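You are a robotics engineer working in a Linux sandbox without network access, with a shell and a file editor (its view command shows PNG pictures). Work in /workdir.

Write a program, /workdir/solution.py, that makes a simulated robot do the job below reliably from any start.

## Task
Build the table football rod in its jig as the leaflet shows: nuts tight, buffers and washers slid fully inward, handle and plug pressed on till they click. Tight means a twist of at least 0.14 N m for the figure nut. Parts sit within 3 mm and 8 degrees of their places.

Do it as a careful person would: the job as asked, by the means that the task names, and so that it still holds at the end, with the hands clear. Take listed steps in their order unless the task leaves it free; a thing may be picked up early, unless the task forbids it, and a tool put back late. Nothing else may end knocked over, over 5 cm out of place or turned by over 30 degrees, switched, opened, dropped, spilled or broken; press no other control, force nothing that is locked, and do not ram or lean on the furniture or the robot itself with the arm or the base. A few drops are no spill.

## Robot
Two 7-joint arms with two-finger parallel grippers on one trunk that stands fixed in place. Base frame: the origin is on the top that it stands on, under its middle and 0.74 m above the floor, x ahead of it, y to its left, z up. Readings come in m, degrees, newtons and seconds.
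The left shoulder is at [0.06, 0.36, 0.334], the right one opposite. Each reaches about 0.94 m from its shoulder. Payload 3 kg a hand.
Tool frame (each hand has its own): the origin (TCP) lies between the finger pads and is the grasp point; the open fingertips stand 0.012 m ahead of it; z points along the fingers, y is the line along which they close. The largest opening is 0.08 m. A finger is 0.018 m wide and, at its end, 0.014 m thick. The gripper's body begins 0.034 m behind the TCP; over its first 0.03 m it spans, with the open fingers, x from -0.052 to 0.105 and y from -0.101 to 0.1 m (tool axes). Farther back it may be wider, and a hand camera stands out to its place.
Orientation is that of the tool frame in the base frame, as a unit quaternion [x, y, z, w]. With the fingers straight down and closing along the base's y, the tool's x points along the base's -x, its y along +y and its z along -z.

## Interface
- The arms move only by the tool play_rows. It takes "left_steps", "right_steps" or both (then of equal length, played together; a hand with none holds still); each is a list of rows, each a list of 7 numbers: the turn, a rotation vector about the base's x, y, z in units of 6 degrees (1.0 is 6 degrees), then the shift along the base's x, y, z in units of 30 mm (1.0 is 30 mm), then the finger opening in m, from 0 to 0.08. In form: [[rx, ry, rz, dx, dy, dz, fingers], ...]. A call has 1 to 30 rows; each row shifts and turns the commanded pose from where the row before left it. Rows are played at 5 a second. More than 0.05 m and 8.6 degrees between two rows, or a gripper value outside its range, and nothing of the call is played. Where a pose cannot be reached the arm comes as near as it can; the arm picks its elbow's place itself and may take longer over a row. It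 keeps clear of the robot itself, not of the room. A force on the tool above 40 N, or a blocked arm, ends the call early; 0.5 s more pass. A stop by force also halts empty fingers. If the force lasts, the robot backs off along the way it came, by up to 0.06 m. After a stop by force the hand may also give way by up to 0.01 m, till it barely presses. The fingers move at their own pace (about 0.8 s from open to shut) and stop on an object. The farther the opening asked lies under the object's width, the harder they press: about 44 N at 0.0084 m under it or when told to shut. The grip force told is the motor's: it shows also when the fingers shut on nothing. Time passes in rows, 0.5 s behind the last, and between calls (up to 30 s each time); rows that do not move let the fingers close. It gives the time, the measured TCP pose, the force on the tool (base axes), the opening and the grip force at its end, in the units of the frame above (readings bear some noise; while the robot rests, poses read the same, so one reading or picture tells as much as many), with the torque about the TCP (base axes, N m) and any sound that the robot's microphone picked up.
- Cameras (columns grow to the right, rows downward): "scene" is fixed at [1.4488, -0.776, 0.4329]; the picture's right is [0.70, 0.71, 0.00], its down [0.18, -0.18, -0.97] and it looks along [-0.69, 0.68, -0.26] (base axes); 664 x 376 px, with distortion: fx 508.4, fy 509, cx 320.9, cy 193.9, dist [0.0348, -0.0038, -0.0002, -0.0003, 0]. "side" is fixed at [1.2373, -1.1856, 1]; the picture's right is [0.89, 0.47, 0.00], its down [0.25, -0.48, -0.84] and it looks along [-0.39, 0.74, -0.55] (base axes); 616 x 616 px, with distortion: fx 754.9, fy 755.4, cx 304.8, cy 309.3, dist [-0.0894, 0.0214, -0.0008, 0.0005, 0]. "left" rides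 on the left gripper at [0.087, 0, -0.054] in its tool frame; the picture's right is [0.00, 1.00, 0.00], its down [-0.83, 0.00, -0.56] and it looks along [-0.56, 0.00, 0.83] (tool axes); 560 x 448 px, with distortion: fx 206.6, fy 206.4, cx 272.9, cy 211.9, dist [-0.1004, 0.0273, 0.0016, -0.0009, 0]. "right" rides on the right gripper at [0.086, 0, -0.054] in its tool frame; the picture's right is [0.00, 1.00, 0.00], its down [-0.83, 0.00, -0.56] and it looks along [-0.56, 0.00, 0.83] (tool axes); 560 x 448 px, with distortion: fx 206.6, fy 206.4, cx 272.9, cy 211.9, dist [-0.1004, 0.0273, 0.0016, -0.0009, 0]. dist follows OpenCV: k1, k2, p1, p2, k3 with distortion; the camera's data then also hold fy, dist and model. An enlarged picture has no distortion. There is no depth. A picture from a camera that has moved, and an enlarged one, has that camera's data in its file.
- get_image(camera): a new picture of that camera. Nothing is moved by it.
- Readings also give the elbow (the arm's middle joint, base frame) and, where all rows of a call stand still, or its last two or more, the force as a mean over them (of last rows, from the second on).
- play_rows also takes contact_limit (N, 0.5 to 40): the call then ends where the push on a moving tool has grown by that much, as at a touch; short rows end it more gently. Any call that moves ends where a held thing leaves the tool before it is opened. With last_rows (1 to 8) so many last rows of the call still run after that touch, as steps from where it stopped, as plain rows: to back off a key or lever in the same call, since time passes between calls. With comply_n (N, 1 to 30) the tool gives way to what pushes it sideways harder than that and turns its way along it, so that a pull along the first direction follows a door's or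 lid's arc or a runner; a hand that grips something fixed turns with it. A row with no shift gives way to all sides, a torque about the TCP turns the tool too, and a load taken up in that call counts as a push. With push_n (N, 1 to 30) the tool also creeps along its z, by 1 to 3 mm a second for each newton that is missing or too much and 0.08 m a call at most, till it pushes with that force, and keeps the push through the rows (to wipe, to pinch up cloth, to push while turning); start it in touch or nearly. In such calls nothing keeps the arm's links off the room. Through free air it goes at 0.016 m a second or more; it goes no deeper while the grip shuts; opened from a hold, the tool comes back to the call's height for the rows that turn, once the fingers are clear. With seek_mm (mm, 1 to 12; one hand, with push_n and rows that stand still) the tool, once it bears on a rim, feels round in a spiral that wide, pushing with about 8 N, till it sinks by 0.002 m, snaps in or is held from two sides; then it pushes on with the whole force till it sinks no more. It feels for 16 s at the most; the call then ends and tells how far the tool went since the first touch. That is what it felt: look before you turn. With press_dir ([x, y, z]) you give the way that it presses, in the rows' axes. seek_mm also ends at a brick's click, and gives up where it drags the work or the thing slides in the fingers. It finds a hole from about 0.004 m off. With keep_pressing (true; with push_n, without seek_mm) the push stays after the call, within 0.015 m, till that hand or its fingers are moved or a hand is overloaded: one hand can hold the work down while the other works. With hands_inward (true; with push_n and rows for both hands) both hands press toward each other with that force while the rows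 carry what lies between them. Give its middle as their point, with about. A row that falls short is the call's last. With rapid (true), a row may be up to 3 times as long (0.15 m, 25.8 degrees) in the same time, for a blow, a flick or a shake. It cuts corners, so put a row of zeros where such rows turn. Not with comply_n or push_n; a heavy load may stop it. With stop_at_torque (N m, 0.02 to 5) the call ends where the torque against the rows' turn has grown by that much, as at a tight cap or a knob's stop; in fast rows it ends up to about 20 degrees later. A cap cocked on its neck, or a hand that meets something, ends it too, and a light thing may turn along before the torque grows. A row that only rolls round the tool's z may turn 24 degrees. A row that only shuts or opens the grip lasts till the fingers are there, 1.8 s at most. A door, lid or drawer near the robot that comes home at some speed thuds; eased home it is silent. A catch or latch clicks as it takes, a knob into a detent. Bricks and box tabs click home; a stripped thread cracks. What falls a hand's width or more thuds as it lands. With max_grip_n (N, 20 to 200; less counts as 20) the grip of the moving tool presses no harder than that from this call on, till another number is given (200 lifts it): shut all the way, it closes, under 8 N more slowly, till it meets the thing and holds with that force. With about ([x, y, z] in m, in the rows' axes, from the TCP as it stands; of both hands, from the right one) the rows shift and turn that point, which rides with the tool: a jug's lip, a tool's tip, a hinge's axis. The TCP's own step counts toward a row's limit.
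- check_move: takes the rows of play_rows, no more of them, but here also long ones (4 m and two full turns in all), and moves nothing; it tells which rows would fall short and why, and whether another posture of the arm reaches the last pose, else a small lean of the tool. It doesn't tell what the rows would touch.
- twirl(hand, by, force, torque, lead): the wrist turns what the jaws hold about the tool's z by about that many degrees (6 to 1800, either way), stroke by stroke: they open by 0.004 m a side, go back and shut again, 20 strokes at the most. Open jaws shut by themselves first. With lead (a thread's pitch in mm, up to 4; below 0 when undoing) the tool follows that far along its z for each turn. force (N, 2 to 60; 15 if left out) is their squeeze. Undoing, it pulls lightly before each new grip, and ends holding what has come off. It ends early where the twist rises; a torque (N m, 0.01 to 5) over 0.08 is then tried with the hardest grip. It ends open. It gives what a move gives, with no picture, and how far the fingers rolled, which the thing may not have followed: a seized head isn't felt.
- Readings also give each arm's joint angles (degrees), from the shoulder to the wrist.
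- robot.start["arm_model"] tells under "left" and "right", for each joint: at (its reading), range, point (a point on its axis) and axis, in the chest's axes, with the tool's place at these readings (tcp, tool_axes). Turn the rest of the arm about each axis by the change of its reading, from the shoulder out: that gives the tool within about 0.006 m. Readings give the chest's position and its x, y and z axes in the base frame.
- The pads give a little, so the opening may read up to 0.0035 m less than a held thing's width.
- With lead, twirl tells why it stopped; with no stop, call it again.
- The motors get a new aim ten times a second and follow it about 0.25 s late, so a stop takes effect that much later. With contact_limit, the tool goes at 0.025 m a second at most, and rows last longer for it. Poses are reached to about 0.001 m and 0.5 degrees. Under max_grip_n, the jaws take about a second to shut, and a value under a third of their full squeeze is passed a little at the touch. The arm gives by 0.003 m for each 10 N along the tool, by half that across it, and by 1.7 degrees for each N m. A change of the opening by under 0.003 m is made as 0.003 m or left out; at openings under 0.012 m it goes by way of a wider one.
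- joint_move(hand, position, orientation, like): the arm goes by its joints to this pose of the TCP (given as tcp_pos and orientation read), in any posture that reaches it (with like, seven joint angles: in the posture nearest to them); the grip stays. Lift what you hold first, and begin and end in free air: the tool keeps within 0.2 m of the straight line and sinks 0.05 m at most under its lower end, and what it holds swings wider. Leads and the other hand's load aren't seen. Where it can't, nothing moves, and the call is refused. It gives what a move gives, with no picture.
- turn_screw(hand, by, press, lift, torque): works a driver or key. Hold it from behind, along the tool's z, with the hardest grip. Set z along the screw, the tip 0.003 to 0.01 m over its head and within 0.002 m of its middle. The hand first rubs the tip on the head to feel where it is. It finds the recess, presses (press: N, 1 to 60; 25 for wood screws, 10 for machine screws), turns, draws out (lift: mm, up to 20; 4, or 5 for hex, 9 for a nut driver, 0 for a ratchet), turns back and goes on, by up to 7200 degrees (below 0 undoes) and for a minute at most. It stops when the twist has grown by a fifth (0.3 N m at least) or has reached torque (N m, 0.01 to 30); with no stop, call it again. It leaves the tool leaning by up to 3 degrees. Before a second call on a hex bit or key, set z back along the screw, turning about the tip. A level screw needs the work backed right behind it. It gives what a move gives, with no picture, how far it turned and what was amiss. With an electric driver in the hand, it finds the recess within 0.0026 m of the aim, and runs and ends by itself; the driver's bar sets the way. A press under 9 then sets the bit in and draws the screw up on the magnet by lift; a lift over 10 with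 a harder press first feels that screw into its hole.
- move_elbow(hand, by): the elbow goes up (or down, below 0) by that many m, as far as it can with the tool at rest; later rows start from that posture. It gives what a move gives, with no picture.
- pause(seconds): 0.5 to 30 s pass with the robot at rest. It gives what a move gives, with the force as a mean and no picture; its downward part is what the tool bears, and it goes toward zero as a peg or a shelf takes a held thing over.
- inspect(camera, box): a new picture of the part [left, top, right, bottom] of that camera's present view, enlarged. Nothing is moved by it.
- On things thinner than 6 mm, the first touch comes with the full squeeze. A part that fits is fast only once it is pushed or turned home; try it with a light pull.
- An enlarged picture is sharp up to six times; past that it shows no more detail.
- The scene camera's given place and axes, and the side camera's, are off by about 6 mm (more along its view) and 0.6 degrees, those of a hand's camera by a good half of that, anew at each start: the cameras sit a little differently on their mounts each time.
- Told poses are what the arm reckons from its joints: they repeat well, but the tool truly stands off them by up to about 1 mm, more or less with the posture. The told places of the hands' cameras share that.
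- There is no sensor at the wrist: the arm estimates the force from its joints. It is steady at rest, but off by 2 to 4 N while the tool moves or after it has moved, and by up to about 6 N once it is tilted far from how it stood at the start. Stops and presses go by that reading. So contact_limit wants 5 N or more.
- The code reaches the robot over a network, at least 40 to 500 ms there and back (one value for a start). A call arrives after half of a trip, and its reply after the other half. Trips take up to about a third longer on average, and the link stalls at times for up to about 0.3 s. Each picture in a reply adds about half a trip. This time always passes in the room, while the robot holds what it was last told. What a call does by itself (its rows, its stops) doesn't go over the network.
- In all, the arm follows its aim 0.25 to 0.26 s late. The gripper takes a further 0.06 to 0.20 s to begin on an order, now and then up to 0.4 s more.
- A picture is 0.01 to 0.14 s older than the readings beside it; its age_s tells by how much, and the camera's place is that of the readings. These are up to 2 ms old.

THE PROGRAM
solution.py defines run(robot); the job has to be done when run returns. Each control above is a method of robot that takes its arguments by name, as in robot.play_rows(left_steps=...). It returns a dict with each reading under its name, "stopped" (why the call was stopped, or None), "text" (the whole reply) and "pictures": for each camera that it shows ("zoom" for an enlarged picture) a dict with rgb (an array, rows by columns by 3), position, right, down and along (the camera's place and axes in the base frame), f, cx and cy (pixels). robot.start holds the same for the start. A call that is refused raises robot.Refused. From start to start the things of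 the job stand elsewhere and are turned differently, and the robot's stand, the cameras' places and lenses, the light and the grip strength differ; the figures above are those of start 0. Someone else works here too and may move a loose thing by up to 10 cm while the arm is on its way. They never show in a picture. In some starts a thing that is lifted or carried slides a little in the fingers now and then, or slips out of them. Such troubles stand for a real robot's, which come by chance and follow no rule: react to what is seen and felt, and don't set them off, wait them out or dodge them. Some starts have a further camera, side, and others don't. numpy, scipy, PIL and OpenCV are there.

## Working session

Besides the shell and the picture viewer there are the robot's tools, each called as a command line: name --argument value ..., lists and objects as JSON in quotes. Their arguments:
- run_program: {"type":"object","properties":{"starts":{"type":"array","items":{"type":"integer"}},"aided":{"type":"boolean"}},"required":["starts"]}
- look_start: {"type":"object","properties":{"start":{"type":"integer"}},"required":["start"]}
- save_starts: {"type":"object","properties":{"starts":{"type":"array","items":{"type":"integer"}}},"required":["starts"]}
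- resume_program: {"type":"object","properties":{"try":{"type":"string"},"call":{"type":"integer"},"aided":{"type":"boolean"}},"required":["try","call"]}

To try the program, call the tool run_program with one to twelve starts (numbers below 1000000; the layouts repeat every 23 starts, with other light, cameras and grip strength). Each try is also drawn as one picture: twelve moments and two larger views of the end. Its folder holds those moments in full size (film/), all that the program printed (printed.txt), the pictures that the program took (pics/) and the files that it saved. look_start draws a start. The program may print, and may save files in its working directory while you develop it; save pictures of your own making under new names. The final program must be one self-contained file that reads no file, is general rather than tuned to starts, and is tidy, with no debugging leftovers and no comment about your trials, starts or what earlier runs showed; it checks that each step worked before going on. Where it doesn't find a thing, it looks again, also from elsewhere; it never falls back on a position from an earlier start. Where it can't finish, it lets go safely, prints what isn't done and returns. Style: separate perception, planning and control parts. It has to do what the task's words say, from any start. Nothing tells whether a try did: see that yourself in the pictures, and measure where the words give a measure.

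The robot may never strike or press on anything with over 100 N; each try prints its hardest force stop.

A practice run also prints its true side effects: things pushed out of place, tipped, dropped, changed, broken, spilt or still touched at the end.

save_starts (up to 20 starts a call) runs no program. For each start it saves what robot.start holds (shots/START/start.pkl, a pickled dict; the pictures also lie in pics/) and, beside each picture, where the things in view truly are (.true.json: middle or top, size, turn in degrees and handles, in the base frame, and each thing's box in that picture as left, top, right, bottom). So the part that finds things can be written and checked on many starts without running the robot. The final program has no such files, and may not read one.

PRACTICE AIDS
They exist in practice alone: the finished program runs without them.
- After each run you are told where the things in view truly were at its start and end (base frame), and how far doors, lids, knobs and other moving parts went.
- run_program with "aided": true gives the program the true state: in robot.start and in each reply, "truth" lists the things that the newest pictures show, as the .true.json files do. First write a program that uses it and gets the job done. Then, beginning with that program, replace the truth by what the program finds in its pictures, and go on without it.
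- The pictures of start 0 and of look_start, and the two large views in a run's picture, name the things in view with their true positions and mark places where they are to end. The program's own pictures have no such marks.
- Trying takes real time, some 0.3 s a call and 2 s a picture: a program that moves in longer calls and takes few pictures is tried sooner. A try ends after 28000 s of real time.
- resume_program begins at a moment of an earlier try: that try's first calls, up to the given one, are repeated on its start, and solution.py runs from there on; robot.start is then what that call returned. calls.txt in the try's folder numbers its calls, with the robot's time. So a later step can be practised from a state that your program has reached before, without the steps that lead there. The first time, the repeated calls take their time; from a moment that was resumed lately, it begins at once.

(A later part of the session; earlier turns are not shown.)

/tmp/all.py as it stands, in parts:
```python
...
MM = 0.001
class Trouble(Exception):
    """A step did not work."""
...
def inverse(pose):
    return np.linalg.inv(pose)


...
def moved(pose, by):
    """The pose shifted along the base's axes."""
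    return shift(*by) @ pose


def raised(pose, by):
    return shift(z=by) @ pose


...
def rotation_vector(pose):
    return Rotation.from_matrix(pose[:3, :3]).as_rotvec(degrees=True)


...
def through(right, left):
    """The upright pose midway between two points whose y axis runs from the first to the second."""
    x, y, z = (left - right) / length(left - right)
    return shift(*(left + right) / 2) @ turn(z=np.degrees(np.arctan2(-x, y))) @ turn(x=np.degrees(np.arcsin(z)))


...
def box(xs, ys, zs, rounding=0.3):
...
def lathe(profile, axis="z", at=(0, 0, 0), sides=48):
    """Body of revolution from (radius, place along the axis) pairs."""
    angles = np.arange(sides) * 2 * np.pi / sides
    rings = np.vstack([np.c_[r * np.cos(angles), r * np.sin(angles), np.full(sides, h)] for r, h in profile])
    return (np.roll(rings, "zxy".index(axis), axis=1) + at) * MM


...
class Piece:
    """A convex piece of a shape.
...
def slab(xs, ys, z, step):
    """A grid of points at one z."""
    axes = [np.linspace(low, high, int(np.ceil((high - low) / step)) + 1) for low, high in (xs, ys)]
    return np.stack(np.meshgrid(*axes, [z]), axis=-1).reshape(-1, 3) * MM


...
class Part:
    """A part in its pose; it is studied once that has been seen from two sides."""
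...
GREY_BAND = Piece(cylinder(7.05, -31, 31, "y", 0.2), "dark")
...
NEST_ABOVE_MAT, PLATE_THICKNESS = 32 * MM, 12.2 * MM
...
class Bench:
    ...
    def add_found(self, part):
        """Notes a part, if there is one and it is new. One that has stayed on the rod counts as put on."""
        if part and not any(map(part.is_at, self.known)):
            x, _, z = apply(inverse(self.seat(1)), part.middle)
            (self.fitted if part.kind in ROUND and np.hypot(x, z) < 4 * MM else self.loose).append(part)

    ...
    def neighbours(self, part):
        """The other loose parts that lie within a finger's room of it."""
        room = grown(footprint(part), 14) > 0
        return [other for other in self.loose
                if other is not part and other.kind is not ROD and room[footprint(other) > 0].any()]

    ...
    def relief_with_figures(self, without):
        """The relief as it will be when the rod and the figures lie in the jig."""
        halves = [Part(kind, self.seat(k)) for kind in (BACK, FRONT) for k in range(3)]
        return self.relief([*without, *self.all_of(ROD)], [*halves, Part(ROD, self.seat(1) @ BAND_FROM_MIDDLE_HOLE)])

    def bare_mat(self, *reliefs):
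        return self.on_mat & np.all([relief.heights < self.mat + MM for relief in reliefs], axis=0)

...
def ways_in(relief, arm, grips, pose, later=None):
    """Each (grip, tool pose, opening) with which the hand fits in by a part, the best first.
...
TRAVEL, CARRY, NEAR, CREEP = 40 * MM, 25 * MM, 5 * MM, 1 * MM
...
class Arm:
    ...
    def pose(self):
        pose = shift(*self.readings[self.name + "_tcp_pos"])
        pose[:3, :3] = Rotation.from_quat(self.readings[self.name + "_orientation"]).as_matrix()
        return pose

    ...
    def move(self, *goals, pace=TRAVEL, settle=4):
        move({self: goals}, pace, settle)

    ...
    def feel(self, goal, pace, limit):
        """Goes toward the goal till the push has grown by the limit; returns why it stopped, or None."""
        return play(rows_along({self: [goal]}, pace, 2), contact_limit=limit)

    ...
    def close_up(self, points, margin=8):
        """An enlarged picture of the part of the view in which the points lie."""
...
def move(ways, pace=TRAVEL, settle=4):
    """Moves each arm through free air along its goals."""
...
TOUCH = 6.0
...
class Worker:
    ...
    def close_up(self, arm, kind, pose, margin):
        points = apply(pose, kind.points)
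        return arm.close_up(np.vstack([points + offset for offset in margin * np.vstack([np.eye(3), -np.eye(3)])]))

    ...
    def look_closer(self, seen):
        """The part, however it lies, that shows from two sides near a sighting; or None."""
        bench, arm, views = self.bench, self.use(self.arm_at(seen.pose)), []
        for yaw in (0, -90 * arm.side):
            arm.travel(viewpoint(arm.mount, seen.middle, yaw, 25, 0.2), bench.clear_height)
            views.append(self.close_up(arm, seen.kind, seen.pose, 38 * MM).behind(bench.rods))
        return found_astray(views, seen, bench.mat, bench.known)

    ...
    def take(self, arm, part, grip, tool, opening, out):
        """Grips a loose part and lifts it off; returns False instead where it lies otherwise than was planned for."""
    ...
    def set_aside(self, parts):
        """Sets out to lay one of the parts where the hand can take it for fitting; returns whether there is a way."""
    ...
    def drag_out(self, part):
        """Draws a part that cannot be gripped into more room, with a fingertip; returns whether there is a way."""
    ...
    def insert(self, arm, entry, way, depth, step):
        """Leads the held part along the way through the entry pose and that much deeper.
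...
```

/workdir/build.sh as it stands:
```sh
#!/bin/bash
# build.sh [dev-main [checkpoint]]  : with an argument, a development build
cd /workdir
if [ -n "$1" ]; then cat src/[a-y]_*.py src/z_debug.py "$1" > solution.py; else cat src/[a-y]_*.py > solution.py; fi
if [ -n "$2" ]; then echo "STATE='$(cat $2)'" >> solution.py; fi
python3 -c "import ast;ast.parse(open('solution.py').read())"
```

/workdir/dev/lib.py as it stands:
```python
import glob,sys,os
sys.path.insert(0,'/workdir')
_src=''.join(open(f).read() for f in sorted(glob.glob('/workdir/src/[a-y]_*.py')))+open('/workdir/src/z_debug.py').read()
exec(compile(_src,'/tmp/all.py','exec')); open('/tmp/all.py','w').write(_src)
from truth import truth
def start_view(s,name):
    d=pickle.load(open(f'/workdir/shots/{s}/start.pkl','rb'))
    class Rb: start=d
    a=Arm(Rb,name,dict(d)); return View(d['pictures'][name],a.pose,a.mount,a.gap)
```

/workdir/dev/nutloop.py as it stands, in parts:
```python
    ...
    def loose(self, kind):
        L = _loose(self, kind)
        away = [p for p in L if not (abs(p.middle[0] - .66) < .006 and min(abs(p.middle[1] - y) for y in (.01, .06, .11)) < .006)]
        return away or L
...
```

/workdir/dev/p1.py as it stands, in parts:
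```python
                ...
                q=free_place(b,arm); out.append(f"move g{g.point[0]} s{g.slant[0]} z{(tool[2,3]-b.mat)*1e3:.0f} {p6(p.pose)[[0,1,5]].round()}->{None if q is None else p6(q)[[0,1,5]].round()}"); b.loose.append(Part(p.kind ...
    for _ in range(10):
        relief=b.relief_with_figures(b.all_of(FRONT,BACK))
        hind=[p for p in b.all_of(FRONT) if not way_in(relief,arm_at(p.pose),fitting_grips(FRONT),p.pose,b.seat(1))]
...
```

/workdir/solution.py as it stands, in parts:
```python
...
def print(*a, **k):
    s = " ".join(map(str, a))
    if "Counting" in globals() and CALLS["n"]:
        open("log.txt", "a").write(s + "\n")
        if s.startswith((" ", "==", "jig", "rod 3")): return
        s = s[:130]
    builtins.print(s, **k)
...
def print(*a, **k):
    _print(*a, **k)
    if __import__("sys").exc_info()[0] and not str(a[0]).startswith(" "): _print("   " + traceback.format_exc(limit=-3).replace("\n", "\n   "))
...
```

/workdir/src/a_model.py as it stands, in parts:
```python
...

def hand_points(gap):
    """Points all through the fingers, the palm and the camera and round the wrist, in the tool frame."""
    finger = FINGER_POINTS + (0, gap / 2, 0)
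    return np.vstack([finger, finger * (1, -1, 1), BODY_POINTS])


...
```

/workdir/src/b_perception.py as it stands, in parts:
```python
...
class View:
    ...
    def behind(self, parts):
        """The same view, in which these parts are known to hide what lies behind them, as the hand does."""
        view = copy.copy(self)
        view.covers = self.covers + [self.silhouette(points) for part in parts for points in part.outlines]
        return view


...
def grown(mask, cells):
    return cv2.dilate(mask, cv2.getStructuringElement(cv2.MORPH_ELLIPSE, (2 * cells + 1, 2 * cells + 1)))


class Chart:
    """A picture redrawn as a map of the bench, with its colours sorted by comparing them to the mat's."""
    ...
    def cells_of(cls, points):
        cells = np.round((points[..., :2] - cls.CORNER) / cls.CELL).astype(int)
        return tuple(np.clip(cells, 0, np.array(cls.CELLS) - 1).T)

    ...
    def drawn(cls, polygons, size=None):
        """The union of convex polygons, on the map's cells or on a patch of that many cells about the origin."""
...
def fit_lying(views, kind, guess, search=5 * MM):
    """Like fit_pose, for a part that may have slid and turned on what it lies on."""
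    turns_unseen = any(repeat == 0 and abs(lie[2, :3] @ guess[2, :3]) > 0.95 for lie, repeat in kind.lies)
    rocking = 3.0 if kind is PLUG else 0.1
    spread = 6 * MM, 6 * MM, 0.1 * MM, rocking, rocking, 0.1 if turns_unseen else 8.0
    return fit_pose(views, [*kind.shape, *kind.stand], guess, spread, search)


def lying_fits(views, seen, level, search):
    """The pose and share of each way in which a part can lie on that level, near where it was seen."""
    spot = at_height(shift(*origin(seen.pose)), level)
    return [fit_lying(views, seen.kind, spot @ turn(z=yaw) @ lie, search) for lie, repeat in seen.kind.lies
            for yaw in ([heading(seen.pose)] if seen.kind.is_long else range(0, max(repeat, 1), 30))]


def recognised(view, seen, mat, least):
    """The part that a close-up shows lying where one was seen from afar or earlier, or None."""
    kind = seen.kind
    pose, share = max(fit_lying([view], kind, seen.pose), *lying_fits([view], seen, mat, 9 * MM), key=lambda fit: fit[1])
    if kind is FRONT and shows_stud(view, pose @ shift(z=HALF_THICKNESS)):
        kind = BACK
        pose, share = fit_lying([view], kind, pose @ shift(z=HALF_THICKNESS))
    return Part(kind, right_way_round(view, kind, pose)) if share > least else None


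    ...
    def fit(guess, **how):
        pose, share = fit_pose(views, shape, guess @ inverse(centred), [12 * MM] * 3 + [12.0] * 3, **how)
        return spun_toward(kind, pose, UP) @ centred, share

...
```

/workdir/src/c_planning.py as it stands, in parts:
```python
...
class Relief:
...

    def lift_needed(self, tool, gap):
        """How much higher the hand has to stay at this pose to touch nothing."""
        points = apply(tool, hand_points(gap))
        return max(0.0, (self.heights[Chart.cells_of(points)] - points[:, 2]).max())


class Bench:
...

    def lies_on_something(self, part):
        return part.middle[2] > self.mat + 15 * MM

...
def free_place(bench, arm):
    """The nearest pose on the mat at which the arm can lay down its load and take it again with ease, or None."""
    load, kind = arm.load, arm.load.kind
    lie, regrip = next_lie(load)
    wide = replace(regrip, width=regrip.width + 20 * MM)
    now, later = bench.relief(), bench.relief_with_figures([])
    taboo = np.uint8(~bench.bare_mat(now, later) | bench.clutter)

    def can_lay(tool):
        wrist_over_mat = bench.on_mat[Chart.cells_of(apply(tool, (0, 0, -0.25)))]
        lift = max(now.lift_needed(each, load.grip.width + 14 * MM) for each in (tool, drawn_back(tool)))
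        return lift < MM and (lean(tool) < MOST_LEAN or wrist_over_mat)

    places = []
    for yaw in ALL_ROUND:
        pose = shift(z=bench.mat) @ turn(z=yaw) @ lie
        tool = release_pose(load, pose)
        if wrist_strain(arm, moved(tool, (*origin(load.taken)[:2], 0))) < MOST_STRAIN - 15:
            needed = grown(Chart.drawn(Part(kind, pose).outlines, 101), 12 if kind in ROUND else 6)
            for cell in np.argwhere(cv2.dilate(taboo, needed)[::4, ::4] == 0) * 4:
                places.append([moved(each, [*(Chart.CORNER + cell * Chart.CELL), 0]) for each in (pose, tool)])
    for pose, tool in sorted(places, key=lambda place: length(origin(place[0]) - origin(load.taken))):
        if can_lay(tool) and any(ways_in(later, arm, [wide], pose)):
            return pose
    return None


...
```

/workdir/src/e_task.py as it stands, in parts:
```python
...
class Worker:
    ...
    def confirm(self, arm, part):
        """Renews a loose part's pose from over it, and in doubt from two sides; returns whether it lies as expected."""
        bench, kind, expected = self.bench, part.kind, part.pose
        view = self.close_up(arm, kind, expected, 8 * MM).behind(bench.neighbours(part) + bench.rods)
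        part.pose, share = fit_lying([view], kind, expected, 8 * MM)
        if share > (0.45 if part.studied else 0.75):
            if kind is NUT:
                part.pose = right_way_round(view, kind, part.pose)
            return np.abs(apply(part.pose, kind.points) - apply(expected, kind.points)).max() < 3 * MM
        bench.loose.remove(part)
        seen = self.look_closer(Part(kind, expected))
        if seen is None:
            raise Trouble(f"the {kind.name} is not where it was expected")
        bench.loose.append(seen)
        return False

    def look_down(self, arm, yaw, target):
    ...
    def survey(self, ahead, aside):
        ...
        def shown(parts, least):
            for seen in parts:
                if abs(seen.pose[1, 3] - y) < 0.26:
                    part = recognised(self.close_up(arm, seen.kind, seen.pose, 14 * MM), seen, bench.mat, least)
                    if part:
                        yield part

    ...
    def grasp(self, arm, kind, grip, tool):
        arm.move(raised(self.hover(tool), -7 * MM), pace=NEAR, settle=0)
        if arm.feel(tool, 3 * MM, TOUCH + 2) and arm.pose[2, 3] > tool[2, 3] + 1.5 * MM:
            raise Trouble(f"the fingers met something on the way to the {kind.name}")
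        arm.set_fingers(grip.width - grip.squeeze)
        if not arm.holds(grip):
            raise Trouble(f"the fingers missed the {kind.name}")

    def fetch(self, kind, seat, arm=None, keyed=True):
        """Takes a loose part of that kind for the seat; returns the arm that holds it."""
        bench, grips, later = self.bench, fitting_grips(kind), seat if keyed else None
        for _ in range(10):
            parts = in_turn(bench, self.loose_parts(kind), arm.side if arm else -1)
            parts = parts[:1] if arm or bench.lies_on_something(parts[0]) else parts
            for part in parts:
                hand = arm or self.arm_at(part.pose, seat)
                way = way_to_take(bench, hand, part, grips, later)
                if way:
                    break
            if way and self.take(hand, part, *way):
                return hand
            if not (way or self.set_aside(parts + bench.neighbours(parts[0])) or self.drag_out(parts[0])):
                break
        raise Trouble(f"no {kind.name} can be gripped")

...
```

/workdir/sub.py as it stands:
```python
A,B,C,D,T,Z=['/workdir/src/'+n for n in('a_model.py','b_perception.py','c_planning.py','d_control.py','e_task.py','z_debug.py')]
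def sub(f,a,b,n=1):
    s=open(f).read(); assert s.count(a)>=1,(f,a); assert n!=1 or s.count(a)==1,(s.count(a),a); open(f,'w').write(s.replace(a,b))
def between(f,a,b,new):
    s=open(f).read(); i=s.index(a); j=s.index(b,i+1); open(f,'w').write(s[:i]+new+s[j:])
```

```bash
cd /workdir && (cd dev && python3 p3.py 0 12 | cut -c1-200 | tail -9; python3 p1.py | grep -ci "stuck\|no place\|None") ; ./build.sh dev/nutloop.py runs/047_start146/ck_419.txt && echo "SEED, TRIALS = 1, 9" >> solution.py
```

```text
0 [430 -77 180   0] 4s shift (0, 180) yaw0; ->[344 0 180 45] lean0 air0; shift (0, -134) yaw90; ->[608 -40 90 -90] lean30 air0; shift (0, 60) yaw-0; ->[608 -40 0 45] lean30 air0; fit (0, 0) yaw90
0 [600 -20 180   0] 1s shift (0, 180) yaw45; ->[584 -24 180 45] lean0 air0; shift (0, -134) yaw0; ->[640 -40 90 90] lean30 air0; shift (0, 60) yaw180; ->[640 -40 0 0] lean30 air2; fit (0, 0) yaw90
0 [600 -20  90  40] 0s shift (0, 60) yaw130; ->[600 -16 0 -90] lean30 air2; fit (0, 0) yaw45
0 [478 -60   0   0] 0s shift (0, -22) yaw180 out[5. 0.]; ->[552 -64 0 -90] lean22 air0; fit (0, 0) yaw-0
2 [412  70 180   0] 3s shift (0, 180) yaw0; ->[344 104 180 90] lean0 air0; shift (0, -134) yaw-90; ->[520 264 90 -90] lean30 air0; shift (0, 60) yaw-0; ->[520 264 0 -90] lean30 air0; fit (0, 0) yaw-0
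1 [474  50 180   0] 1s drag[30 0] yaw-105; shift (0, 180) yaw0; ->[552 48 180 90] lean0 air0; shift (0, -134) yaw-0; ->[624 144 90 -45] lean30 air0; shift (0, 60) yaw45; ->[ 624 144 0 -135] lean30 air
0 [509  71 180   0] 1s shift (0, 180) yaw-90; ->[552 72 180 90] lean0 air0; shift (0, -134) yaw-0; ->[600 160 90 -45] lean30 air0; shift (0, 60) yaw45; ->[ 600 160 0 -135] lean30 air-0; fit (0, 0) yaw
2 [ 501 -117   90   63] 1s drag[-9 8] yaw0; drag[12 0] yaw0; drag[-9 8] yaw0; drag[12 0] yaw0; drag[-9 8] yaw0; drag[12 0] yaw0; drag[-9 8] yaw0
2 [413 -95   0   0] 0s fit (0, 0) yaw180
0
```

resume_program --try "047_start146" --call 449

```text
start 146: the program ran to its end; ended at 1493 s after 403 calls; force stops 3, the hardest at 40 N; side effects: none; picture: runs/052_start146/film.png
truly, at the start (base frame, m): figure back middle [0.62, -0.225, 0.028], turned 90.0 degrees; figure front middle [0.62, 0.165, 0.016], turned 90.0 degrees; figure back middle [0.62, -0.155, 0.028], turned 90.0 degrees; figure front middle [0.627, 0.236, 0.016], turned -79.0 degrees; figure back middle [0.62, -0.085, 0.028], turned 90.0 degrees; figure front middle [0.46, 0.222, 0.016], turned 104.0 degrees; football rod middle [0.361, 0.065, 0.035], turned 180.0 degrees; rod buffer middle [0.651, -0.315, 0.022], turned 180.0 degrees; rod washer middle [0.578, -0.315, 0.022], turned 0.0 degrees; rod buffer middle [0.581, 0.445, 0.022], turned 180.0 degrees; rod washer middle [0.578, 0.375, 0.022], turned 0.0 degrees; figure nut middle [0.66, 0.01, 0.014], turned 90.0 degrees; figure nut middle [0.66, 0.06, 0.014], turned 90.0 degrees; figure nut middle [0.66, 0.11, 0.014], turned 90.0 degrees; rod handle middle [0.651, 0.43, 0.025], turned 180.0 degrees; handle plug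 middle [0.596, 0.081, 0.022], turned -124.0 degrees
truly, at the end (base frame, m): figure back middle [0.473, -0.155, 0.06], turned 90.0 degrees; figure front middle [0.473, -0.155, 0.062], turned 90.0 degrees; figure back middle [0.473, -0.005, 0.06], turned 90.0 degrees; figure front middle [0.473, -0.006, 0.062], turned 90.0 degrees; figure back middle [0.473, 0.145, 0.06], turned 90.0 degrees; figure front middle [0.473, 0.145, 0.062], turned 90.0 degrees; football rod middle [0.455, 0.05, 0.055], turned 0.0 degrees; rod buffer middle [0.651, -0.315, 0.022], turned 180.0 degrees; rod washer middle [0.578, -0.315, 0.022], turned 0.0 degrees; rod buffer middle [0.581, 0.445, 0.022], turned 180.0 degrees; rod washer middle [0.578, 0.375, 0.022], turned 0.0 degrees; figure nut middle [0.472, -0.043, 0.031], turned 90.0 degrees; figure nut middle [0.66, 0.06, 0.014], turned 90.0 degrees; figure nut middle [0.66, 0.11, 0.014], turned 90.0 degrees; rod handle middle [0.651, 0.43, 0.025], turned 180.0 degrees; handle plug middle [0.596, 0.081, 0.022], turned -133.0 degrees
trial 0: no nut can be gripped
HELD 0 sunk False v 273 t 1340.7
drop at 0.506 -0.044
now [([466.0, -36.0, 19.0], 90)]
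trial 1: no nut can be gripped
trial 1: no nut can be gripped
trial 1: no nut can be gripped
trial 1: no nut can be gripped
trial 1: no nut can be gripped
trial 1: no nut can be gripped
FAILED 1
```

```bash
cd /workdir && grep -v "^ *File\|^   *[~^]\|Traceback\|^ *$\|^       \|run_path\|^  handle\|^jig" runs/052_start146/log.txt | cut -c1-200 | head -75
```

```text
  candidate nut [660.4   11.43] -> None 0.0 fit 157
  candidate nut [426.62 -71.46] -> None 0.26 fit 161
   closer nut [426.63 -91.31   8.19   0.     0.     0.  ] -> [430.13 -77.15  30.41 180.    -0.    -0.  ] share 0.89 6.8s v206 fit162
   confirm nut [ 431.08  -77.44   30.44 -180.     -0.01   -0.  ] True share 0.70 fit163
   feel right at [431.2 -77.5  35.4] short [-0.12  0.06 -0.09] F [0.4 0.6 1.5] 
   took nut (0, 0, 5) slant (0, 180) tool [ 431.09  -77.45   50.29 -180.      0.    180.  ] lean 0 held [  0.     0.     4.87  -0.     0.   -90.  ] gap 19.9
   load [ 344.61   -0.97   59.14 -179.67    0.18   45.23] held [  0.9    0.03   4.26   0.42   0.03 -90.  ] gap 19.9 F [ 0.7  0.1 -0.1] share 1.00 fit164
   [455 play_rows t=828.4] stopped in row 12 (right hand): touch; 
   feel right at [343.7   1.1  23.4] short [-0.34 -0.42 -0.96] F [0.2 0.4 1.9] STOP
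   confirm nut [ 344.11    0.8    18.24 -179.99   -0.     45.  ] True share 0.77 fit165
   laid down at [344.     0.    18.19 180.     0.    45.  ]
   confirm nut [ 345.48   -0.02   18.21 -179.99   -0.01   45.  ] True share 0.93 fit166
   [466 play_rows t=849.7] stopped in row 13 (left hand): touch; 
   feel left at [345.4  -0.1  21.5] short [ 0.08  0.08 -1.33] F [1.2 2.4 1.7] STOP
   took nut (0, 0, 5) slant (0, 180) tool [ 345.5     0.     35.2  -180.     -0.01   45.  ] lean 0 held [ -0.     0.     1.96  -0.     0.   -90.01] gap 19.9
   load [344.99 -15.7   60.2  178.3   -0.17  45.24] held [  0.63  -0.2    3.1   -1.64   0.02 -90.01] gap 19.9 F [0.5 1.3 2. ] share 0.93 fit167
   feel left at [343.5 -16.1  21.9] short [-0.02  0.34 -0.59] F [2.7 0.6 2.3] 
   confirm nut [343.38 -15.88  18.16 179.99   0.    45.  ] True share 0.90 fit168
   laid down at [344.   -16.    18.19 180.     0.    45.  ]
   closer nut [343.38 -15.88  18.16 179.99   0.    45.  ] -> [342.94 -14.91  18.19 179.99   0.    45.  ] share 0.94 6.9s v215 fit170
   confirm nut [341.85 -14.57  18.2  180.     0.    45.  ] False share 0.94 fit170
   not taken
   confirm nut [342.31 -14.79  18.23 180.     0.    45.  ] True share 0.83 fit171
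   feel right at [342.5 -14.9  21.3] short [-0.19  0.11 -1.06] F [-2.3 -1.4  4.8] 
   took nut (0, 0, 5) slant (0, 180) tool [ 342.29  -14.76   35.19 -180.      0.    -45.  ] lean 0 held [ -0.    -0.     2.01   0.     0.   -90.01] gap 19.9
   load [ 344.11   -0.13   61.88 -179.73   -0.11   44.83] held [  0.59   0.01   1.73   0.37   0.06 -90.01] gap 19.9 F [ 0.4 -1.   0.3] share 1.00 fit172
   feel right at [343.9   1.   21.1] short [-0.32 -0.56 -0.81] F [-1.6 -0.3  3.5] 
   closer nut [344.     0.    18.19 180.     0.    45.  ] -> [344.46   0.7   18.22 180.    -0.    45.  ] share 0.93 6.8s v220 fit174
   confirm nut [ 343.77    1.29   18.23 -179.99   -0.     45.  ] False share 0.93 fit174
   laid down at [344.     0.    18.19 180.     0.    45.  ]
   confirm nut [345.04   0.34  18.2  180.    -0.01  45.  ] True share 0.93 fit175
   feel left at [345.6   0.4  21.3] short [-0.56 -0.06 -1.14] F [-0.5  1.2  5.7] 
   [511 play_rows t=955.2] stopped in row 1 (left hand): the force on the tool passed its limit at 40 N (the readings are from after the stop); the commanded pose is now the measured one
   took nut (0, 0, 5) slant (0, 180) tool [345.     0.3   35.2  179.99  -0.    45.  ] lean 0 held [ -0.    -0.     1.97  -0.     0.   -89.99] gap 18.9
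   load [344.76 -16.45  60.47 178.73  -0.14  45.33] held [  0.71  -0.21   2.83  -1.17   0.1  -89.99] gap 18.9 F [ 2.4 -0.1  0.9] share 0.95 fit176
   feel left at [343.7 -16.3  22. ] short [-0.31  0.62 -0.97] F [1.2 0.3 2. ] 
   confirm nut [343.83 -16.29  18.15 179.99   0.    45.  ] True share 0.90 fit177
   laid down at [344.   -16.    18.19 180.     0.    45.  ]
   closer nut [343.83 -16.29  18.15 179.99   0.    45.  ] -> [343.12 -15.41  18.19 179.99   0.    45.  ] share 0.94 6.8s v226 fit179
   confirm nut [342.46 -14.76  18.19 179.99   0.    45.  ] False share 0.94 fit179
   not taken
   confirm nut [342.53 -15.12  18.23 180.     0.    45.  ] True share 0.78 fit180
   feel right at [342.7 -14.8  21.2] short [-0.17 -0.32 -0.96] F [2.  0.4 2.4] 
   took nut (0, 0, 5) slant (0, 180) tool [342.51 -15.08  35.27 180.     0.   -45.  ] lean 0 held [ -0.    -0.     2.01  -0.     0.   -89.99] gap 18.9
   load [ 345.45   -1.26   61.37 -179.79   -0.03   45.07] held [  1.35   0.01   2.03   0.27  -0.12 -89.99] gap 18.9 F [-0.6 -0.4  1.4] share 1.00 fit181
   [539 play_rows t=1020.5] stopped in row 12 (right hand): touch; 
   feel right at [343.5   1.5  21.7] short [-0.46 -0.53 -1.39] F [0.3 0.  0.4] STOP
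   confirm nut [ 343.48    0.89   18.24 -179.99    0.     45.  ] True share 0.80 fit182
   laid down at [344.     0.    18.19 180.     0.    45.  ]
   confirm nut [ 344.75    0.56   18.2  -179.99   -0.01   45.  ] True share 0.92 fit183
   feel left at [345.4  -0.2  21.5] short [-0.65  0.76 -1.34] F [1.  2.6 4.2] 
   took nut (0, 0, 5) slant (0, 180) tool [ 344.79    0.55   35.2  -180.     -0.01   45.  ] lean 0 held [  0.     0.     1.96  -0.     0.   -90.01] gap 18.9
   load [344.3  -16.37  59.99 178.07  -0.14  44.98] held [  0.74  -0.22   3.02  -1.62   0.01 -90.01] gap 18.9 F [2.4 1.4 0.5] share 0.94 fit184
   feel left at [344.  -15.7  21.9] short [-0.62  0.01 -0.67] F [0.8 0.4 3.2] 
   confirm nut [344.29 -15.47  18.16 179.99   0.    45.  ] True share 0.93 fit185
   laid down at [344.   -16.    18.19 180.     0.    45.  ]
   confirm nut [ 342.9   -14.64   18.2  -180.      0.01   45.  ] True share 0.91 fit186
   feel right at [342.5 -14.5  21.2] short [ 0.4  -0.14 -0.96] F [-0.4  0.7  4.2] 
   took nut (0, 0, 5) slant (0, 180) tool [342.94 -14.63  35.2  179.99   0.01 -45.  ] lean 0 held [ -0.    -0.     2.04  -0.     0.   -90.  ] gap 18.9
   load [ 344.61   -0.84   61.14 -179.83    0.06   45.07] held [  1.03   0.02   1.96   0.07  -0.01 -90.  ] gap 18.9 F [ 0.1 -0.4  0.5] share 1.00 fit187
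   [573 play_rows t=1089.5] stopped in row 12 (right hand): touch; 
   feel right at [344.2   0.7  21.4] short [-0.91  0.04 -1.19] F [ 1.  -0.2  0.9] STOP
   closer nut [344.     0.    18.19 180.     0.    45.  ] -> [344.78   0.01  18.21 180.    -0.    45.  ] share 0.93 6.7s v237 fit189
   confirm nut [ 344.      0.55   18.24 -179.99    0.     45.  ] False share 0.93 fit189
   laid down at [344.     0.    18.19 180.     0.    45.  ]
   confirm nut [345.6   -0.3   18.19 179.99  -0.01  45.  ] True share 0.92 fit190
   [588 play_rows t=1126.6] stopped in row 14 (left hand): touch; 
   feel left at [345.7  -0.4  21.5] short [-0.1   0.1  -1.33] F [1.6 1.3 3.2] STOP
   took nut (0, 0, 5) slant (0, 180) tool [345.6   -0.3   35.2  179.99   0.    45.  ] lean 0 held [ -0.    -0.     1.98  -0.     0.   -90.  ] gap 18.9
   load [344.08 -15.57  60.11 178.43   0.02  45.33] held [  0.6   -0.21   2.99  -1.57  -0.02 -90.  ] gap 18.9 F [-0.1  0.2  0.1] share 0.93 fit191
   [594 play_rows t=1140.6] stopped in row 13 (left hand): touch; 
   feel left at [343.6 -16.7  21.9] short [-0.12  0.92 -0.7 ] F [0.2 1.3 2.4] STOP
   confirm nut [343.32 -16.43  18.15 179.99   0.    45.  ] True share 0.92 fit192
   laid down at [344.   -16.    18.19 180.     0.    45.  ]
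trial 0: no nut can be gripped
```

```bash
cd /workdir && cat > /tmp/e6.py <<'EOF'
import sys; sys.path.insert(0,'/workdir')
from sub import *
sub(C,'''    def lift_needed(self, tool, gap):''','''    def widened(self, cells):
        """The relief with everything in it that many cells wider."""
        relief = copy.copy(self)
        relief.heights = grown(self.heights, cells)
        return relief

    def lift_needed(self, tool, gap):''')
sub(C,'''    wide = replace(regrip, width=regrip.width + 20 * MM)
    now, later = bench.relief(), bench.relief_with_figures([])
    taboo = np.uint8(~bench.bare_mat(now, later) | bench.clutter)
''','''    now, later = bench.relief(), bench.relief_with_figures([])
    taboo, later = np.uint8(~bench.bare_mat(now, later) | bench.clutter), later.widened(5)
''')
sub(C,'any(ways_in(later, arm, [wide], pose))','any(ways_in(later, arm, [regrip], pose))')
sub(C,'''    def lies_on_something(self, part):''','''    def level_under(self, part):
        """The height of the mat, or of the plate where the part is over that."""
        return self.mat + PLATE_THICKNESS * Chart.drawn(self.plate.outlines)[Chart.cells_of(part.middle)]

    def lies_on_something(self, part):''')
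sub(T,'''                    part = recognised(self.close_up(arm, seen.kind, seen.pose, 14 * MM), seen, bench.mat, least)
''','''                    close_up = self.close_up(arm, seen.kind, seen.pose, 14 * MM).behind(bench.fitted_rods)
                    part = recognised(close_up, seen, bench.level_under(seen), least)
'''.replace('.behind(bench.fitted_rods)',''))
sub(B,'def recognised(view, seen, mat, least):','def recognised(view, seen, level, least):')
sub(B,'*lying_fits([view], seen, mat, 9 * MM), key','*lying_fits([view], seen, level, 9 * MM), key')
sub(T,'''        bench.loose.remove(part)
        seen = self.look_closer(Part(kind, expected))
        if seen is None:
            raise Trouble(f"the {kind.name} is not where it was expected")
        bench.loose.append(seen)
        return False
''','''        self.study(part, expected)
        return False

    def study(self, part, expected):
        """Renews a loose part from two sides."""
        self.bench.loose.remove(part)
        seen = self.look_closer(Part(part.kind, expected))
        if seen is None:
            raise Trouble(f"the {part.kind.name} is not where it was expected")
        self.bench.loose.append(seen)
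''')
sub(T,'''            bench.loose.remove(part)
            bench.add_found(self.look_closer(Part(part.kind, moved(part.pose, by / 2))))
''','''            self.study(part, moved(part.pose, by / 2))
''')
sub(T,'''            if way and self.take(hand, part, *way):
                return hand
            if not (way or self.set_aside(parts + bench.neighbours(parts[0])) or self.drag_out(parts[0])):
                break
''','''            if way:
                if self.take(hand, part, *way):
                    return hand
            elif not parts[0].studied:
                self.study(parts[0], parts[0].pose)
            elif not (self.set_aside(parts + bench.neighbours(parts[0])) or self.drag_out(parts[0])):
                break
''')
sub(T,'for _ in range(10):\n            parts = in_turn','for _ in range(14):\n            parts = in_turn')
sub(T,'''        if arm.feel(tool, 3 * MM, TOUCH + 2) and arm.pose[2, 3] > tool[2, 3] + 1.5 * MM:
            raise Trouble(f"the fingers met something on the way to the {kind.name}")
''','''        stopped, short = arm.feel(tool, 3 * MM, TOUCH + 2), arm.pose[2, 3] - tool[2, 3]
        if stopped and short > 2 * MM:
            raise Trouble(f"the fingers met something on the way to the {kind.name}")
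        if short > 0.8 * MM:
            arm.move(raised(tool, short + 0.3 * MM), pace=CREEP, settle=0)
''')
EOF
python3 /tmp/e6.py; cd dev; sed -i "s/^cases=\[/cases=[(0,P(472,-43,31.5,90,0,h)) for h in (0,45,90,135)]+[/" p3.py; python3 p3.py 0 14 | cut -c1-230;  python3 p1.py | cut -c1-170 | tail -23;  python3 p2.py | cut -c1-200 | tail -30
```

```text
0 [472 -43  90   0] 1s drag[ 15 -26] yaw90; drag[ 15 -26] yaw45; shift (0, 90) yaw90; ->[544 -96 90 90] lean0 air0; shift (0, -42) yaw-0; ->[568 -64 0 180] lean30 air5; fit (0, 0) yaw90
0 [472 -43  90  45] 1s drag[ 28 -10] yaw0; shift (0, 90) yaw135; ->[552 -56 90 90] lean0 air0; shift (0, -42) yaw-0; ->[568 -56 0 180] lean30 air5; fit (0, 0) yaw90
0 [472 -43  90  90] 1s drag[ 28 -10] yaw0; shift (0, 90) yaw180; ->[552 -56 90 90] lean0 air0; shift (0, -42) yaw-0; ->[568 -56 0 180] lean30 air5; fit (0, 0) yaw90
0 [472 -43  90 135] 1s drag[28 10] yaw0; drag[-10 -17] yaw0; drag[11 4] yaw0; drag[ -6 -10] yaw0; drag[11 4] yaw0; drag[ -6 -10] yaw0; drag[11 4] yaw0
0 [484 -66   0   0] 0s fit (0, 0) yaw0
1 [461 -80   0   0] 2s drag[30 0] yaw90; fit (0, 0) yaw0
1 [488 -53   0   0] 0s drag[ 23 -19] yaw0; fit (0, 0) yaw90
0 [430 -77 180   0] 3s shift (0, 180) yaw0; ->[552 -80 180 90] lean0 air0; shift (0, -134) yaw-0; ->[640 -80 90 90] lean30 air0; shift (0, 60) yaw180; ->[640 -80 0 0] lean30 air2; fit (0, 0) yaw90
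0 [600 -20 180   0] 1s shift (0, 180) yaw45; ->[584 -24 180 45] lean0 air0; shift (0, -134) yaw0; ->[640 -40 90 90] lean30 air0; shift (0, 60) yaw180; ->[640 -40 0 0] lean30 air2; fit (0, 0) yaw90
0 [600 -20  90  40] 0s shift (0, 60) yaw130; ->[600 -16 0 -90] lean30 air2; fit (0, 0) yaw45
0 [478 -60   0   0] 1s shift (0, -22) yaw180 out[5. 0.]; ->[568 -64 0 180] lean22 air0; fit (0, 0) yaw90
2 [412  70 180   0] 6s shift (0, 180) yaw0; ->[560 24 180 90] lean0 air0; shift (0, -134) yaw-45; ->[624 152 90 -45] lean30 air0; shift (0, 60) yaw45; ->[624 152 0 135] lean30 air2; fit (0, 0) yaw-45
1 [474  50 180   0] 2s drag[30 0] yaw-105; shift (0, 180) yaw0; ->[560 24 180 90] lean0 air0; shift (0, -134) yaw-45; ->[624 152 90 -45] lean30 air0; shift (0, 60) yaw45; ->[624 152 0 135] lean30 air2; fit (0, 0) yaw-45
0 [509  71 180   0] 2s shift (0, 180) yaw-90; ->[560 24 180 90] lean0 air0; shift (0, -134) yaw-45; ->[624 152 90 -45] lean30 air0; shift (0, 60) yaw45; ->[624 152 0 135] lean30 air2; fit (0, 0) yaw45
0 0.4s move g1.0 s0 z13 [450. 344. 157.]->[416. 384.  90.]; move g1.0 s0 z13 [616. 183. 115.]->[616. 184.  45.]; |; L14; L14; L14
1 0.2s |; L14; L14; out[ 7. 39.]; L14
2 0.8s move g1.0 s0 z13 [514. 305. -82.]->[520. 304.   0.]; |; L14; L14; move g1.0 s0 z20 [389. 312. -79.]->[368. 360. -45.]; L14
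3 0.6s move g1.0 s0 z13 [ 460.  252. -157.]->[512. 360.  45.]; |; L14; L14; L14
4 0.7s out[15.  0.]; move g1.0 s0 z13 [402. 226.  -7.]->[408. 408. 180.]; out[5. 0.]; move g1.0 s0 z13 [ 445.  323. -163.]->[512. 360.  45.]; |; L14; L14; L14
5 0.2s move g1.0 s0 z13 [522. 296. 105.]->[520. 296.   0.]; |; R14; L14; L14
6 0.3s move g1.0 s0 z13 [462. 246.  64.]->[520. 272.   0.]; |; L14; L14; L14
7 0.3s move g1.0 s0 z13 [451. 357.  94.]->[416. 384.  90.]; |; L14; L14; L14
8 0.3s move g17.5 s0 z13 [443. 218.  14.]->[520. 272.   0.]; |; L14; L14; L14
9 0.2s move g1.0 s0 z13 [513. 297. 142.]->[520. 296.   0.]; |; L14; L14; L14
10 0.3s move g1.0 s0 z13 [ 467.  257. -149.]->[520. 272.   0.]; |; L14; L14; L14
11 0.5s move g70.0 s0 z13 [395. 310. -75.]->[408. 408. 180.]; move g1.0 s0 z13 [579. 226. 173.]->[576. 224.   0.]; |; L14; L14; L14
12 0.5s move g1.0 s0 z13 [445. 316. 103.]->[416. 384.  90.]; move g1.0 s0 z13 [510. 305.  70.]->[520. 320.   0.]; |; L14; L14; L14
13 0.4s move g1.0 s0 z13 [ 443.  366. -127.]->[440. 408.  45.]; move g1.0 s0 z13 [613. 204. -83.]->[616. 208.  45.]; |; L14; L14; L14
14 0.7s move g1.0 s0 z13 [ 501.  241. -173.]->[552. 296.  45.]; |; L14; L14; out[-38.  14.]; L14
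15 0.6s move g1.0 s0 z13 [432. 246. -17.]->[544. 240.   0.]; move g1.0 s0 z13 [496. 333. 125.]->[512. 360.  45.]; |; L14; L14; L14
16 0.4s move g1.0 s0 z13 [ 475.  288. -123.]->[512. 360.  45.]; |; L14; L14; L14
17 0.3s move g1.0 s0 z13 [524. 385. -91.]->[520. 408.   0.]; |; L14; L14; L14
18 0.5s move g1.0 s0 z13 [460. 271. 158.]->[520. 296.   0.]; move g1.0 s0 z13 [452. 383.  13.]->[448. 408.  45.]; |; L14; L14; L14
19 0.9s move g-14.0 s0 z17 [407. 251. 100.]->[416. 384.  90.]; move g1.0 s0 z13 [491. 305. -27.]->[512. 360.  45.]; |; L14; L14; L14
20 0.5s out[15.  0.]; move g1.0 s0 z13 [434. 309. 156.]->[416. 384.  90.]; |; L14; L14; L14
21 0.3s move g1.0 s0 z13 [469. 256.  54.]->[520. 272.   0.]; |; L14; L14; L14
22 0.5s move g1.0 s0 z13 [ 440.  352. -117.]->[440. 408.  45.]; move g1.0 s0 z13 [501. 265.  87.]->[520. 272.   0.]; |; L14; L14; L14
 back [533 -52  34  90  10  11] 0s shift x18 (-90, 0) (0, 0) lean10 o28 out[0. 0.]; ->[584. -56. 0. 0.] lean30 yaw0 air-0; fit x1 (0, 0) (0, 0) lean0 o44 out[0. 0.]
 back [523 -40  35 123  13   1] 0s shift x47 (-90, 0) (0, 0) lean35 o27 out[0. 0.]; ->[584. -56. 0. 0.] lean30 yaw0 air-0; fit x1 (0, 0) (0, 0) lean0 o44 out[0. 0.]
 back [492 -62  35 119   0   5] 0s shift x70 (-90, 0) (0, 0) lean29 o29 out[0. 0.]; ->[584. -64. 0. 0.] lean30 yaw0 air0; fit x1 (0, 0) (0, 0) lean0 o44 out[0. 0.]
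 back [480 -44  36   0   0  19] 0s shift x0 (0, 0) (0, 0) lean0 o19 out[0. 0.]; ->[576. -40. 0. -45.] lean0 yaw45 air-0; fit x1 (0, 0) (0, 0) lean0 o44 out[0. 0.]
 back [490 -69  36  90   0  -6] 0s shift x18 (-90, 0) (0, 0) lean0 o28 out[0. 0.]; ->[584. -72. 0. 0.] lean30 yaw0 air0; fit x1 (0, 0) (0, 0) lean0 o44 out[0. 0.]
 back [ 462 -155   59   -2  -13    0] 0s fit x1 (0, 0) (0, 0) lean13 o44 out[0. 0.]
 back [ 455 -155   55    0    0    0] 0s fit x1 (0, 0) (0, 0) lean0 o44 out[0. 0.]
 back [ 455 -110   36  -90    0    0] 0s shift x47 (90, 0) (0, 0) lean0 o20 out[0. 0.]; ->[608. -24. 0. 0.] lean30 yaw-0 air1; fit x1 (0, 0) (0, 0) lean0 o44 out[0. 0.]
 back [ 455 -110   36  -90    0    0] 0s shift x47 (90, 0) (0, 0) lean0 o20 out[0. 0.]; ->[ 584. -152. 0. 0.] lean30 yaw-0 air1; fit x1 (0, 0) (0, 0) lean0 o44 out[0. 0.]
front [ 463 -137   61    1    5   -2] 0s fit x18 (0, 0) (0, 0) lean5 o44 out[0. 0.]
front [ 455 -155   55    0    0    0] 0s shift x1 (0, 0) (0, 0) lean0 o44 out[0. 0.]; ->[ 512. -240. 0. -45.] lean0 yaw-45 air0; fit x18 (0, 0) (0, 0) lean0 o44 out[0. 0.]
front [595 146  23 180   0 127] 0s shift x1 (180, 0) (0, 0) lean0 o44 out[0. 0.]; ->[592. 176. 180. 45.] lean0 yaw-135 air-0; shift x68 (0, 138) (0, 0) lean42 o38 out[0. 0.]; ->[592. 176. 0. 90.] lean
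front [ 595 -150   23  180    0    0] 0s shift x1 (180, 0) (0, 0) lean0 o44 out[0. 0.]; ->[ 584. -160. 180. 45.] lean0 yaw45 air-0; shift x68 (0, 138) (0, 0) lean42 o38 out[0. 0.]; ->[ 600. -136. 0. -
front [ 595 -150   23  180    0   60] 0s shift x68 (0, 138) (0, 0) lean42 o38 out[0. 0.]; ->[ 608. -144. 0. -135.] lean70 yaw45 air0; fit x18 (0, 0) (0, 0) lean0 o44 out[0. 0.]
front [ 595 -150   23 -180    0  120] 0s shift x1 (180, 0) (0, 0) lean0 o44 out[0. 0.]; ->[ 584. -160. 180. 45.] lean0 yaw45 air-0; shift x68 (0, 138) (0, 0) lean42 o38 out[0. 0.]; ->[ 600. -136. 0. -
front [ 595 -150   23  180    0  180] 1s shift x1 (180, 0) (0, 0) lean0 o44 out[0. 0.]; ->[ 592. -176. 180. -45.] lean0 yaw135 air-0; shift x68 (0, 138) (0, 0) lean42 o38 out[0. 0.]; ->[ 616. -152. 0.
front [ 595 -150   23  180    0 -120] 1s shift x1 (180, 0) (0, 0) lean0 o44 out[0. 0.]; ->[ 592. -176. 180. -45.] lean0 yaw135 air-0; shift x68 (0, 138) (0, 0) lean42 o38 out[0. 0.]; ->[ 616. -152. 0.
front [ 595 -150   23  180    0  -60] 1s shift x1 (180, 0) (0, 0) lean0 o44 out[0. 0.]; ->[ 592. -176. 180. -45.] lean0 yaw135 air-0; shift x68 (0, 138) (0, 0) lean42 o38 out[0. 0.]; ->[ 616. -152. 0.
front [500 -80  35 180   0   0] 0s shift x68 (0, 138) (0, 0) lean42 o38 out[10. 0.]; ->[576. -80. 0. -90.] lean70 yaw90 air-0; fit x18 (0, 0) (0, 0) lean0 o44 out[0. 0.]
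front [470  70  36  90   0  10] 0s shift x18 (-90, 0) (0, 0) lean0 o28 out[ 38. -14.]; ->[592. 24. 0. -45.] lean30 yaw-45 air0; fit x18 (0, 0) (0, 0) lean0 o44 out[0. 0.]
front [470  30  21   0   0   0] 0s NO GRIP True
front [470  70  21   0   0  80] 0s NO GRIP True
front [456  70  62   0  10  20] 0s fit x18 (0, 0) (0, 0) lean10 o44 out[0. 0.]
 back [ 580 -138   22  119    0    4] 0s shift x18 (-90, 0) (0, 0) lean29 o36 out[0. 0.]; ->[ 600. -168. 0. 135.] lean30 yaw135 air0; fit x1 (0, 0) (0, 0) lean0 o44 out[0. 0.]
```

```bash
cd /workdir && ./build.sh dev/nutloop.py runs/047_start146/ck_419.txt && echo "SEED, TRIALS = 1, 9" >> solution.py
```

```text
(no output)
```

resume_program --try "047_start146" --call 449

```text
start 146: the program ran to its end; ended at 2405 s after 771 calls; force stops 0; side effects: none; picture: runs/053_start146/film.png
truly, at the start (base frame, m): figure back middle [0.62, -0.225, 0.028], turned 90.0 degrees; figure front middle [0.62, 0.165, 0.016], turned 90.0 degrees; figure back middle [0.62, -0.155, 0.028], turned 90.0 degrees; figure front middle [0.627, 0.236, 0.016], turned -79.0 degrees; figure back middle [0.62, -0.085, 0.028], turned 90.0 degrees; figure front middle [0.46, 0.222, 0.016], turned 104.0 degrees; football rod middle [0.361, 0.065, 0.035], turned 180.0 degrees; rod buffer middle [0.651, -0.315, 0.022], turned 180.0 degrees; rod washer middle [0.578, -0.315, 0.022], turned 0.0 degrees; rod buffer middle [0.581, 0.445, 0.022], turned 180.0 degrees; rod washer middle [0.578, 0.375, 0.022], turned 0.0 degrees; figure nut middle [0.66, 0.01, 0.014], turned 90.0 degrees; figure nut middle [0.66, 0.06, 0.014], turned 90.0 degrees; figure nut middle [0.66, 0.11, 0.014], turned 90.0 degrees; rod handle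 middle [0.651, 0.43, 0.025], turned 180.0 degrees; handle plug middle [0.596, 0.081, 0.022], turned -124.0 degrees
truly, at the end (base frame, m): figure back middle [0.473, -0.155, 0.06], turned 90.0 degrees; figure front middle [0.473, -0.155, 0.062], turned 90.0 degrees; figure back middle [0.473, -0.005, 0.06], turned 90.0 degrees; figure front middle [0.473, -0.006, 0.062], turned 90.0 degrees; figure back middle [0.473, 0.145, 0.06], turned 90.0 degrees; figure front middle [0.473, 0.145, 0.062], turned 90.0 degrees; football rod middle [0.455, 0.05, 0.055], turned 0.0 degrees; rod buffer middle [0.651, -0.315, 0.022], turned 180.0 degrees; rod washer middle [0.578, -0.315, 0.022], turned 0.0 degrees; rod buffer middle [0.581, 0.445, 0.022], turned 180.0 degrees; rod washer middle [0.578, 0.375, 0.022], turned 0.0 degrees; figure nut middle [0.494, -0.162, 0.026], turned 113.0 degrees; figure nut middle [0.66, 0.06, 0.014], turned 90.0 degrees; figure nut middle [0.66, 0.11, 0.014], turned 90.0 degrees; rod handle middle [0.651, 0.43, 0.025], turned 180.0 degrees; handle plug middle [0.596, 0.081, 0.022], turned -130.0 degrees
HELD 0 sunk False v 226 t 974.7
drop at 0.506 -0.044
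now [([507.0, -95.0, 20.0], 0)]
HELD 1 sunk False v 244 t 1038.5
drop at 0.494 -0.087
now [([490.0, -169.0, 31.0], 90)]
trial 2: the nut is not where it was expected
trial 2: the nut is not where it was expected
trial 2: no nut can be gripped
trial 2: the nut is not where it was expected
trial 2: the nut is not where it was expected
trial 2: the nut is not where it was expected
FAILED 2
```

```bash
cd /workdir && ./build.sh && awk 'length>120{print FILENAME":"FNR": "length": "$0}' src/[a-y]_*.py | cut -c1-190; python3 - <<'EOF'
import ast,re,collections
s=open('/workdir/solution.py').read(); t=ast.parse(s)
names=[]
for n in ast.walk(t):
    if isinstance(n,(ast.FunctionDef,ast.ClassDef)): names.append(n.name)
for n in t.body:
    if isinstance(n,ast.Assign):
        for x in ast.walk(n.targets[0]):
            if isinstance(x,ast.Name): names.append(x.id)
for n in set(names):
    if len(re.findall(r'\b'+n+r'\b',s))<2: print('unused',n)
for f in ast.walk(t):
    if isinstance(f,ast.FunctionDef):
        st={x.id for x in ast.walk(f) if isinstance(x,ast.Name) and isinstance(x.ctx,ast.Store)}|{a.arg for a in f.args.args}
        ld={x.id for x in ast.walk(f) if isinstance(x,ast.Name) and isinstance(x.ctx,ast.Load)}
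        u=st-ld-{'_','self','cls'}
        if u: print(f.name,u)
EOF
python3 -m pyflakes solution.py 2>&1 | head; cat dev/main.py
```

```text
src/a_model.py:211: 126: BODY_POINTS = np.vstack([slab((-x, x), (-102, 102), z, 4) for x, z in ((20, -33), (25, -46), (27, -60), (31, -75), (31, -90))]
src/a_model.py:291: 122:            [GREY_BAND, Piece(box((-7, 7), (-130, -31), (-7, 7)), "other"), Piece(box((-7, 7), (42, 52), (-7, 7)), "mat")])
src/b_perception.py:422: 123:     pose, share = max(fit_lying([view], kind, seen.pose), *lying_fits([view], seen, level, 9 * MM), key=lambda fit: fit[1])
src/e_task.py:394: 123:             steps += [(f"nut {k + 1}", partial(self.put_nut_on, k)), (f"tightening nut {k + 1}", partial(self.tighten, k))]
src/e_task.py:522: 122:         roll = rotation_vector(inverse(through(*map(origin, holes))) @ rod)[1] + np.degrees(np.arctan(aside / (6.8 * MM)))
unused __post_init__
python3.13: No module named pyflakes
def run(robot):
    make_job(robot).do()
```

```bash
cd /workdir && cat > /tmp/e7.py <<'EOF'
import sys; sys.path.insert(0,'/workdir')
from sub import *
between(A,'BODY_POINTS = ','def hand_points','''PALM_SECTIONS = ((20, -33), (25, -46), (27, -60), (31, -75), (31, -90))
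BODY_POINTS = np.vstack([*(slab((-x, x), (-102, 102), z, 4) for x, z in PALM_SECTIONS),
                         slab((-54, -26), (-19, 19), -46, 4), slab((74, 100), (-14, 14), -49, 4),
                         slab((74, 114), (-14, 14), -68, 4), lathe([(145, -207)], sides=120)])


''')
sub(A,'''           [GREY_BAND, Piece(box((-7, 7), (-130, -31), (-7, 7)), "other"), Piece(box((-7, 7), (42, 52), (-7, 7)), "mat")])''',
'''           look=[GREY_BAND, Piece(box((-7, 7), (-130, -31), (-7, 7)), "other"),
                 Piece(box((-7, 7), (42, 52), (-7, 7)), "mat")])''')
sub(B,'''    kind = seen.kind
    pose, share = max(fit_lying([view], kind, seen.pose), *lying_fits([view], seen, level, 9 * MM), key=lambda fit: fit[1])
''','''    kind, fits = seen.kind, lying_fits([view], seen, level, 9 * MM)
    pose, share = max(fit_lying([view], kind, seen.pose), *fits, key=lambda fit: fit[1])
''')
sub(T,'''            steps += [(f"nut {k + 1}", partial(self.put_nut_on, k)), (f"tightening nut {k + 1}", partial(self.tighten, k))]
''','''            steps += [(f"nut {k + 1}", partial(self.put_nut_on, k)),
                      (f"tightening nut {k + 1}", partial(self.tighten, k))]
''')
sub(T,'''        roll = rotation_vector(inverse(through(*map(origin, holes))) @ rod)[1] + np.degrees(np.arctan(aside / (6.8 * MM)))
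''','''        roll = rotation_vector(inverse(through(*map(origin, holes))) @ rod)[1]
        roll += np.degrees(np.arctan(aside / (6.8 * MM)))
''')
EOF
python3 /tmp/e7.py; ./build.sh dev/main.py; cp -r src bak/src_054
```

```text
(no output)
```

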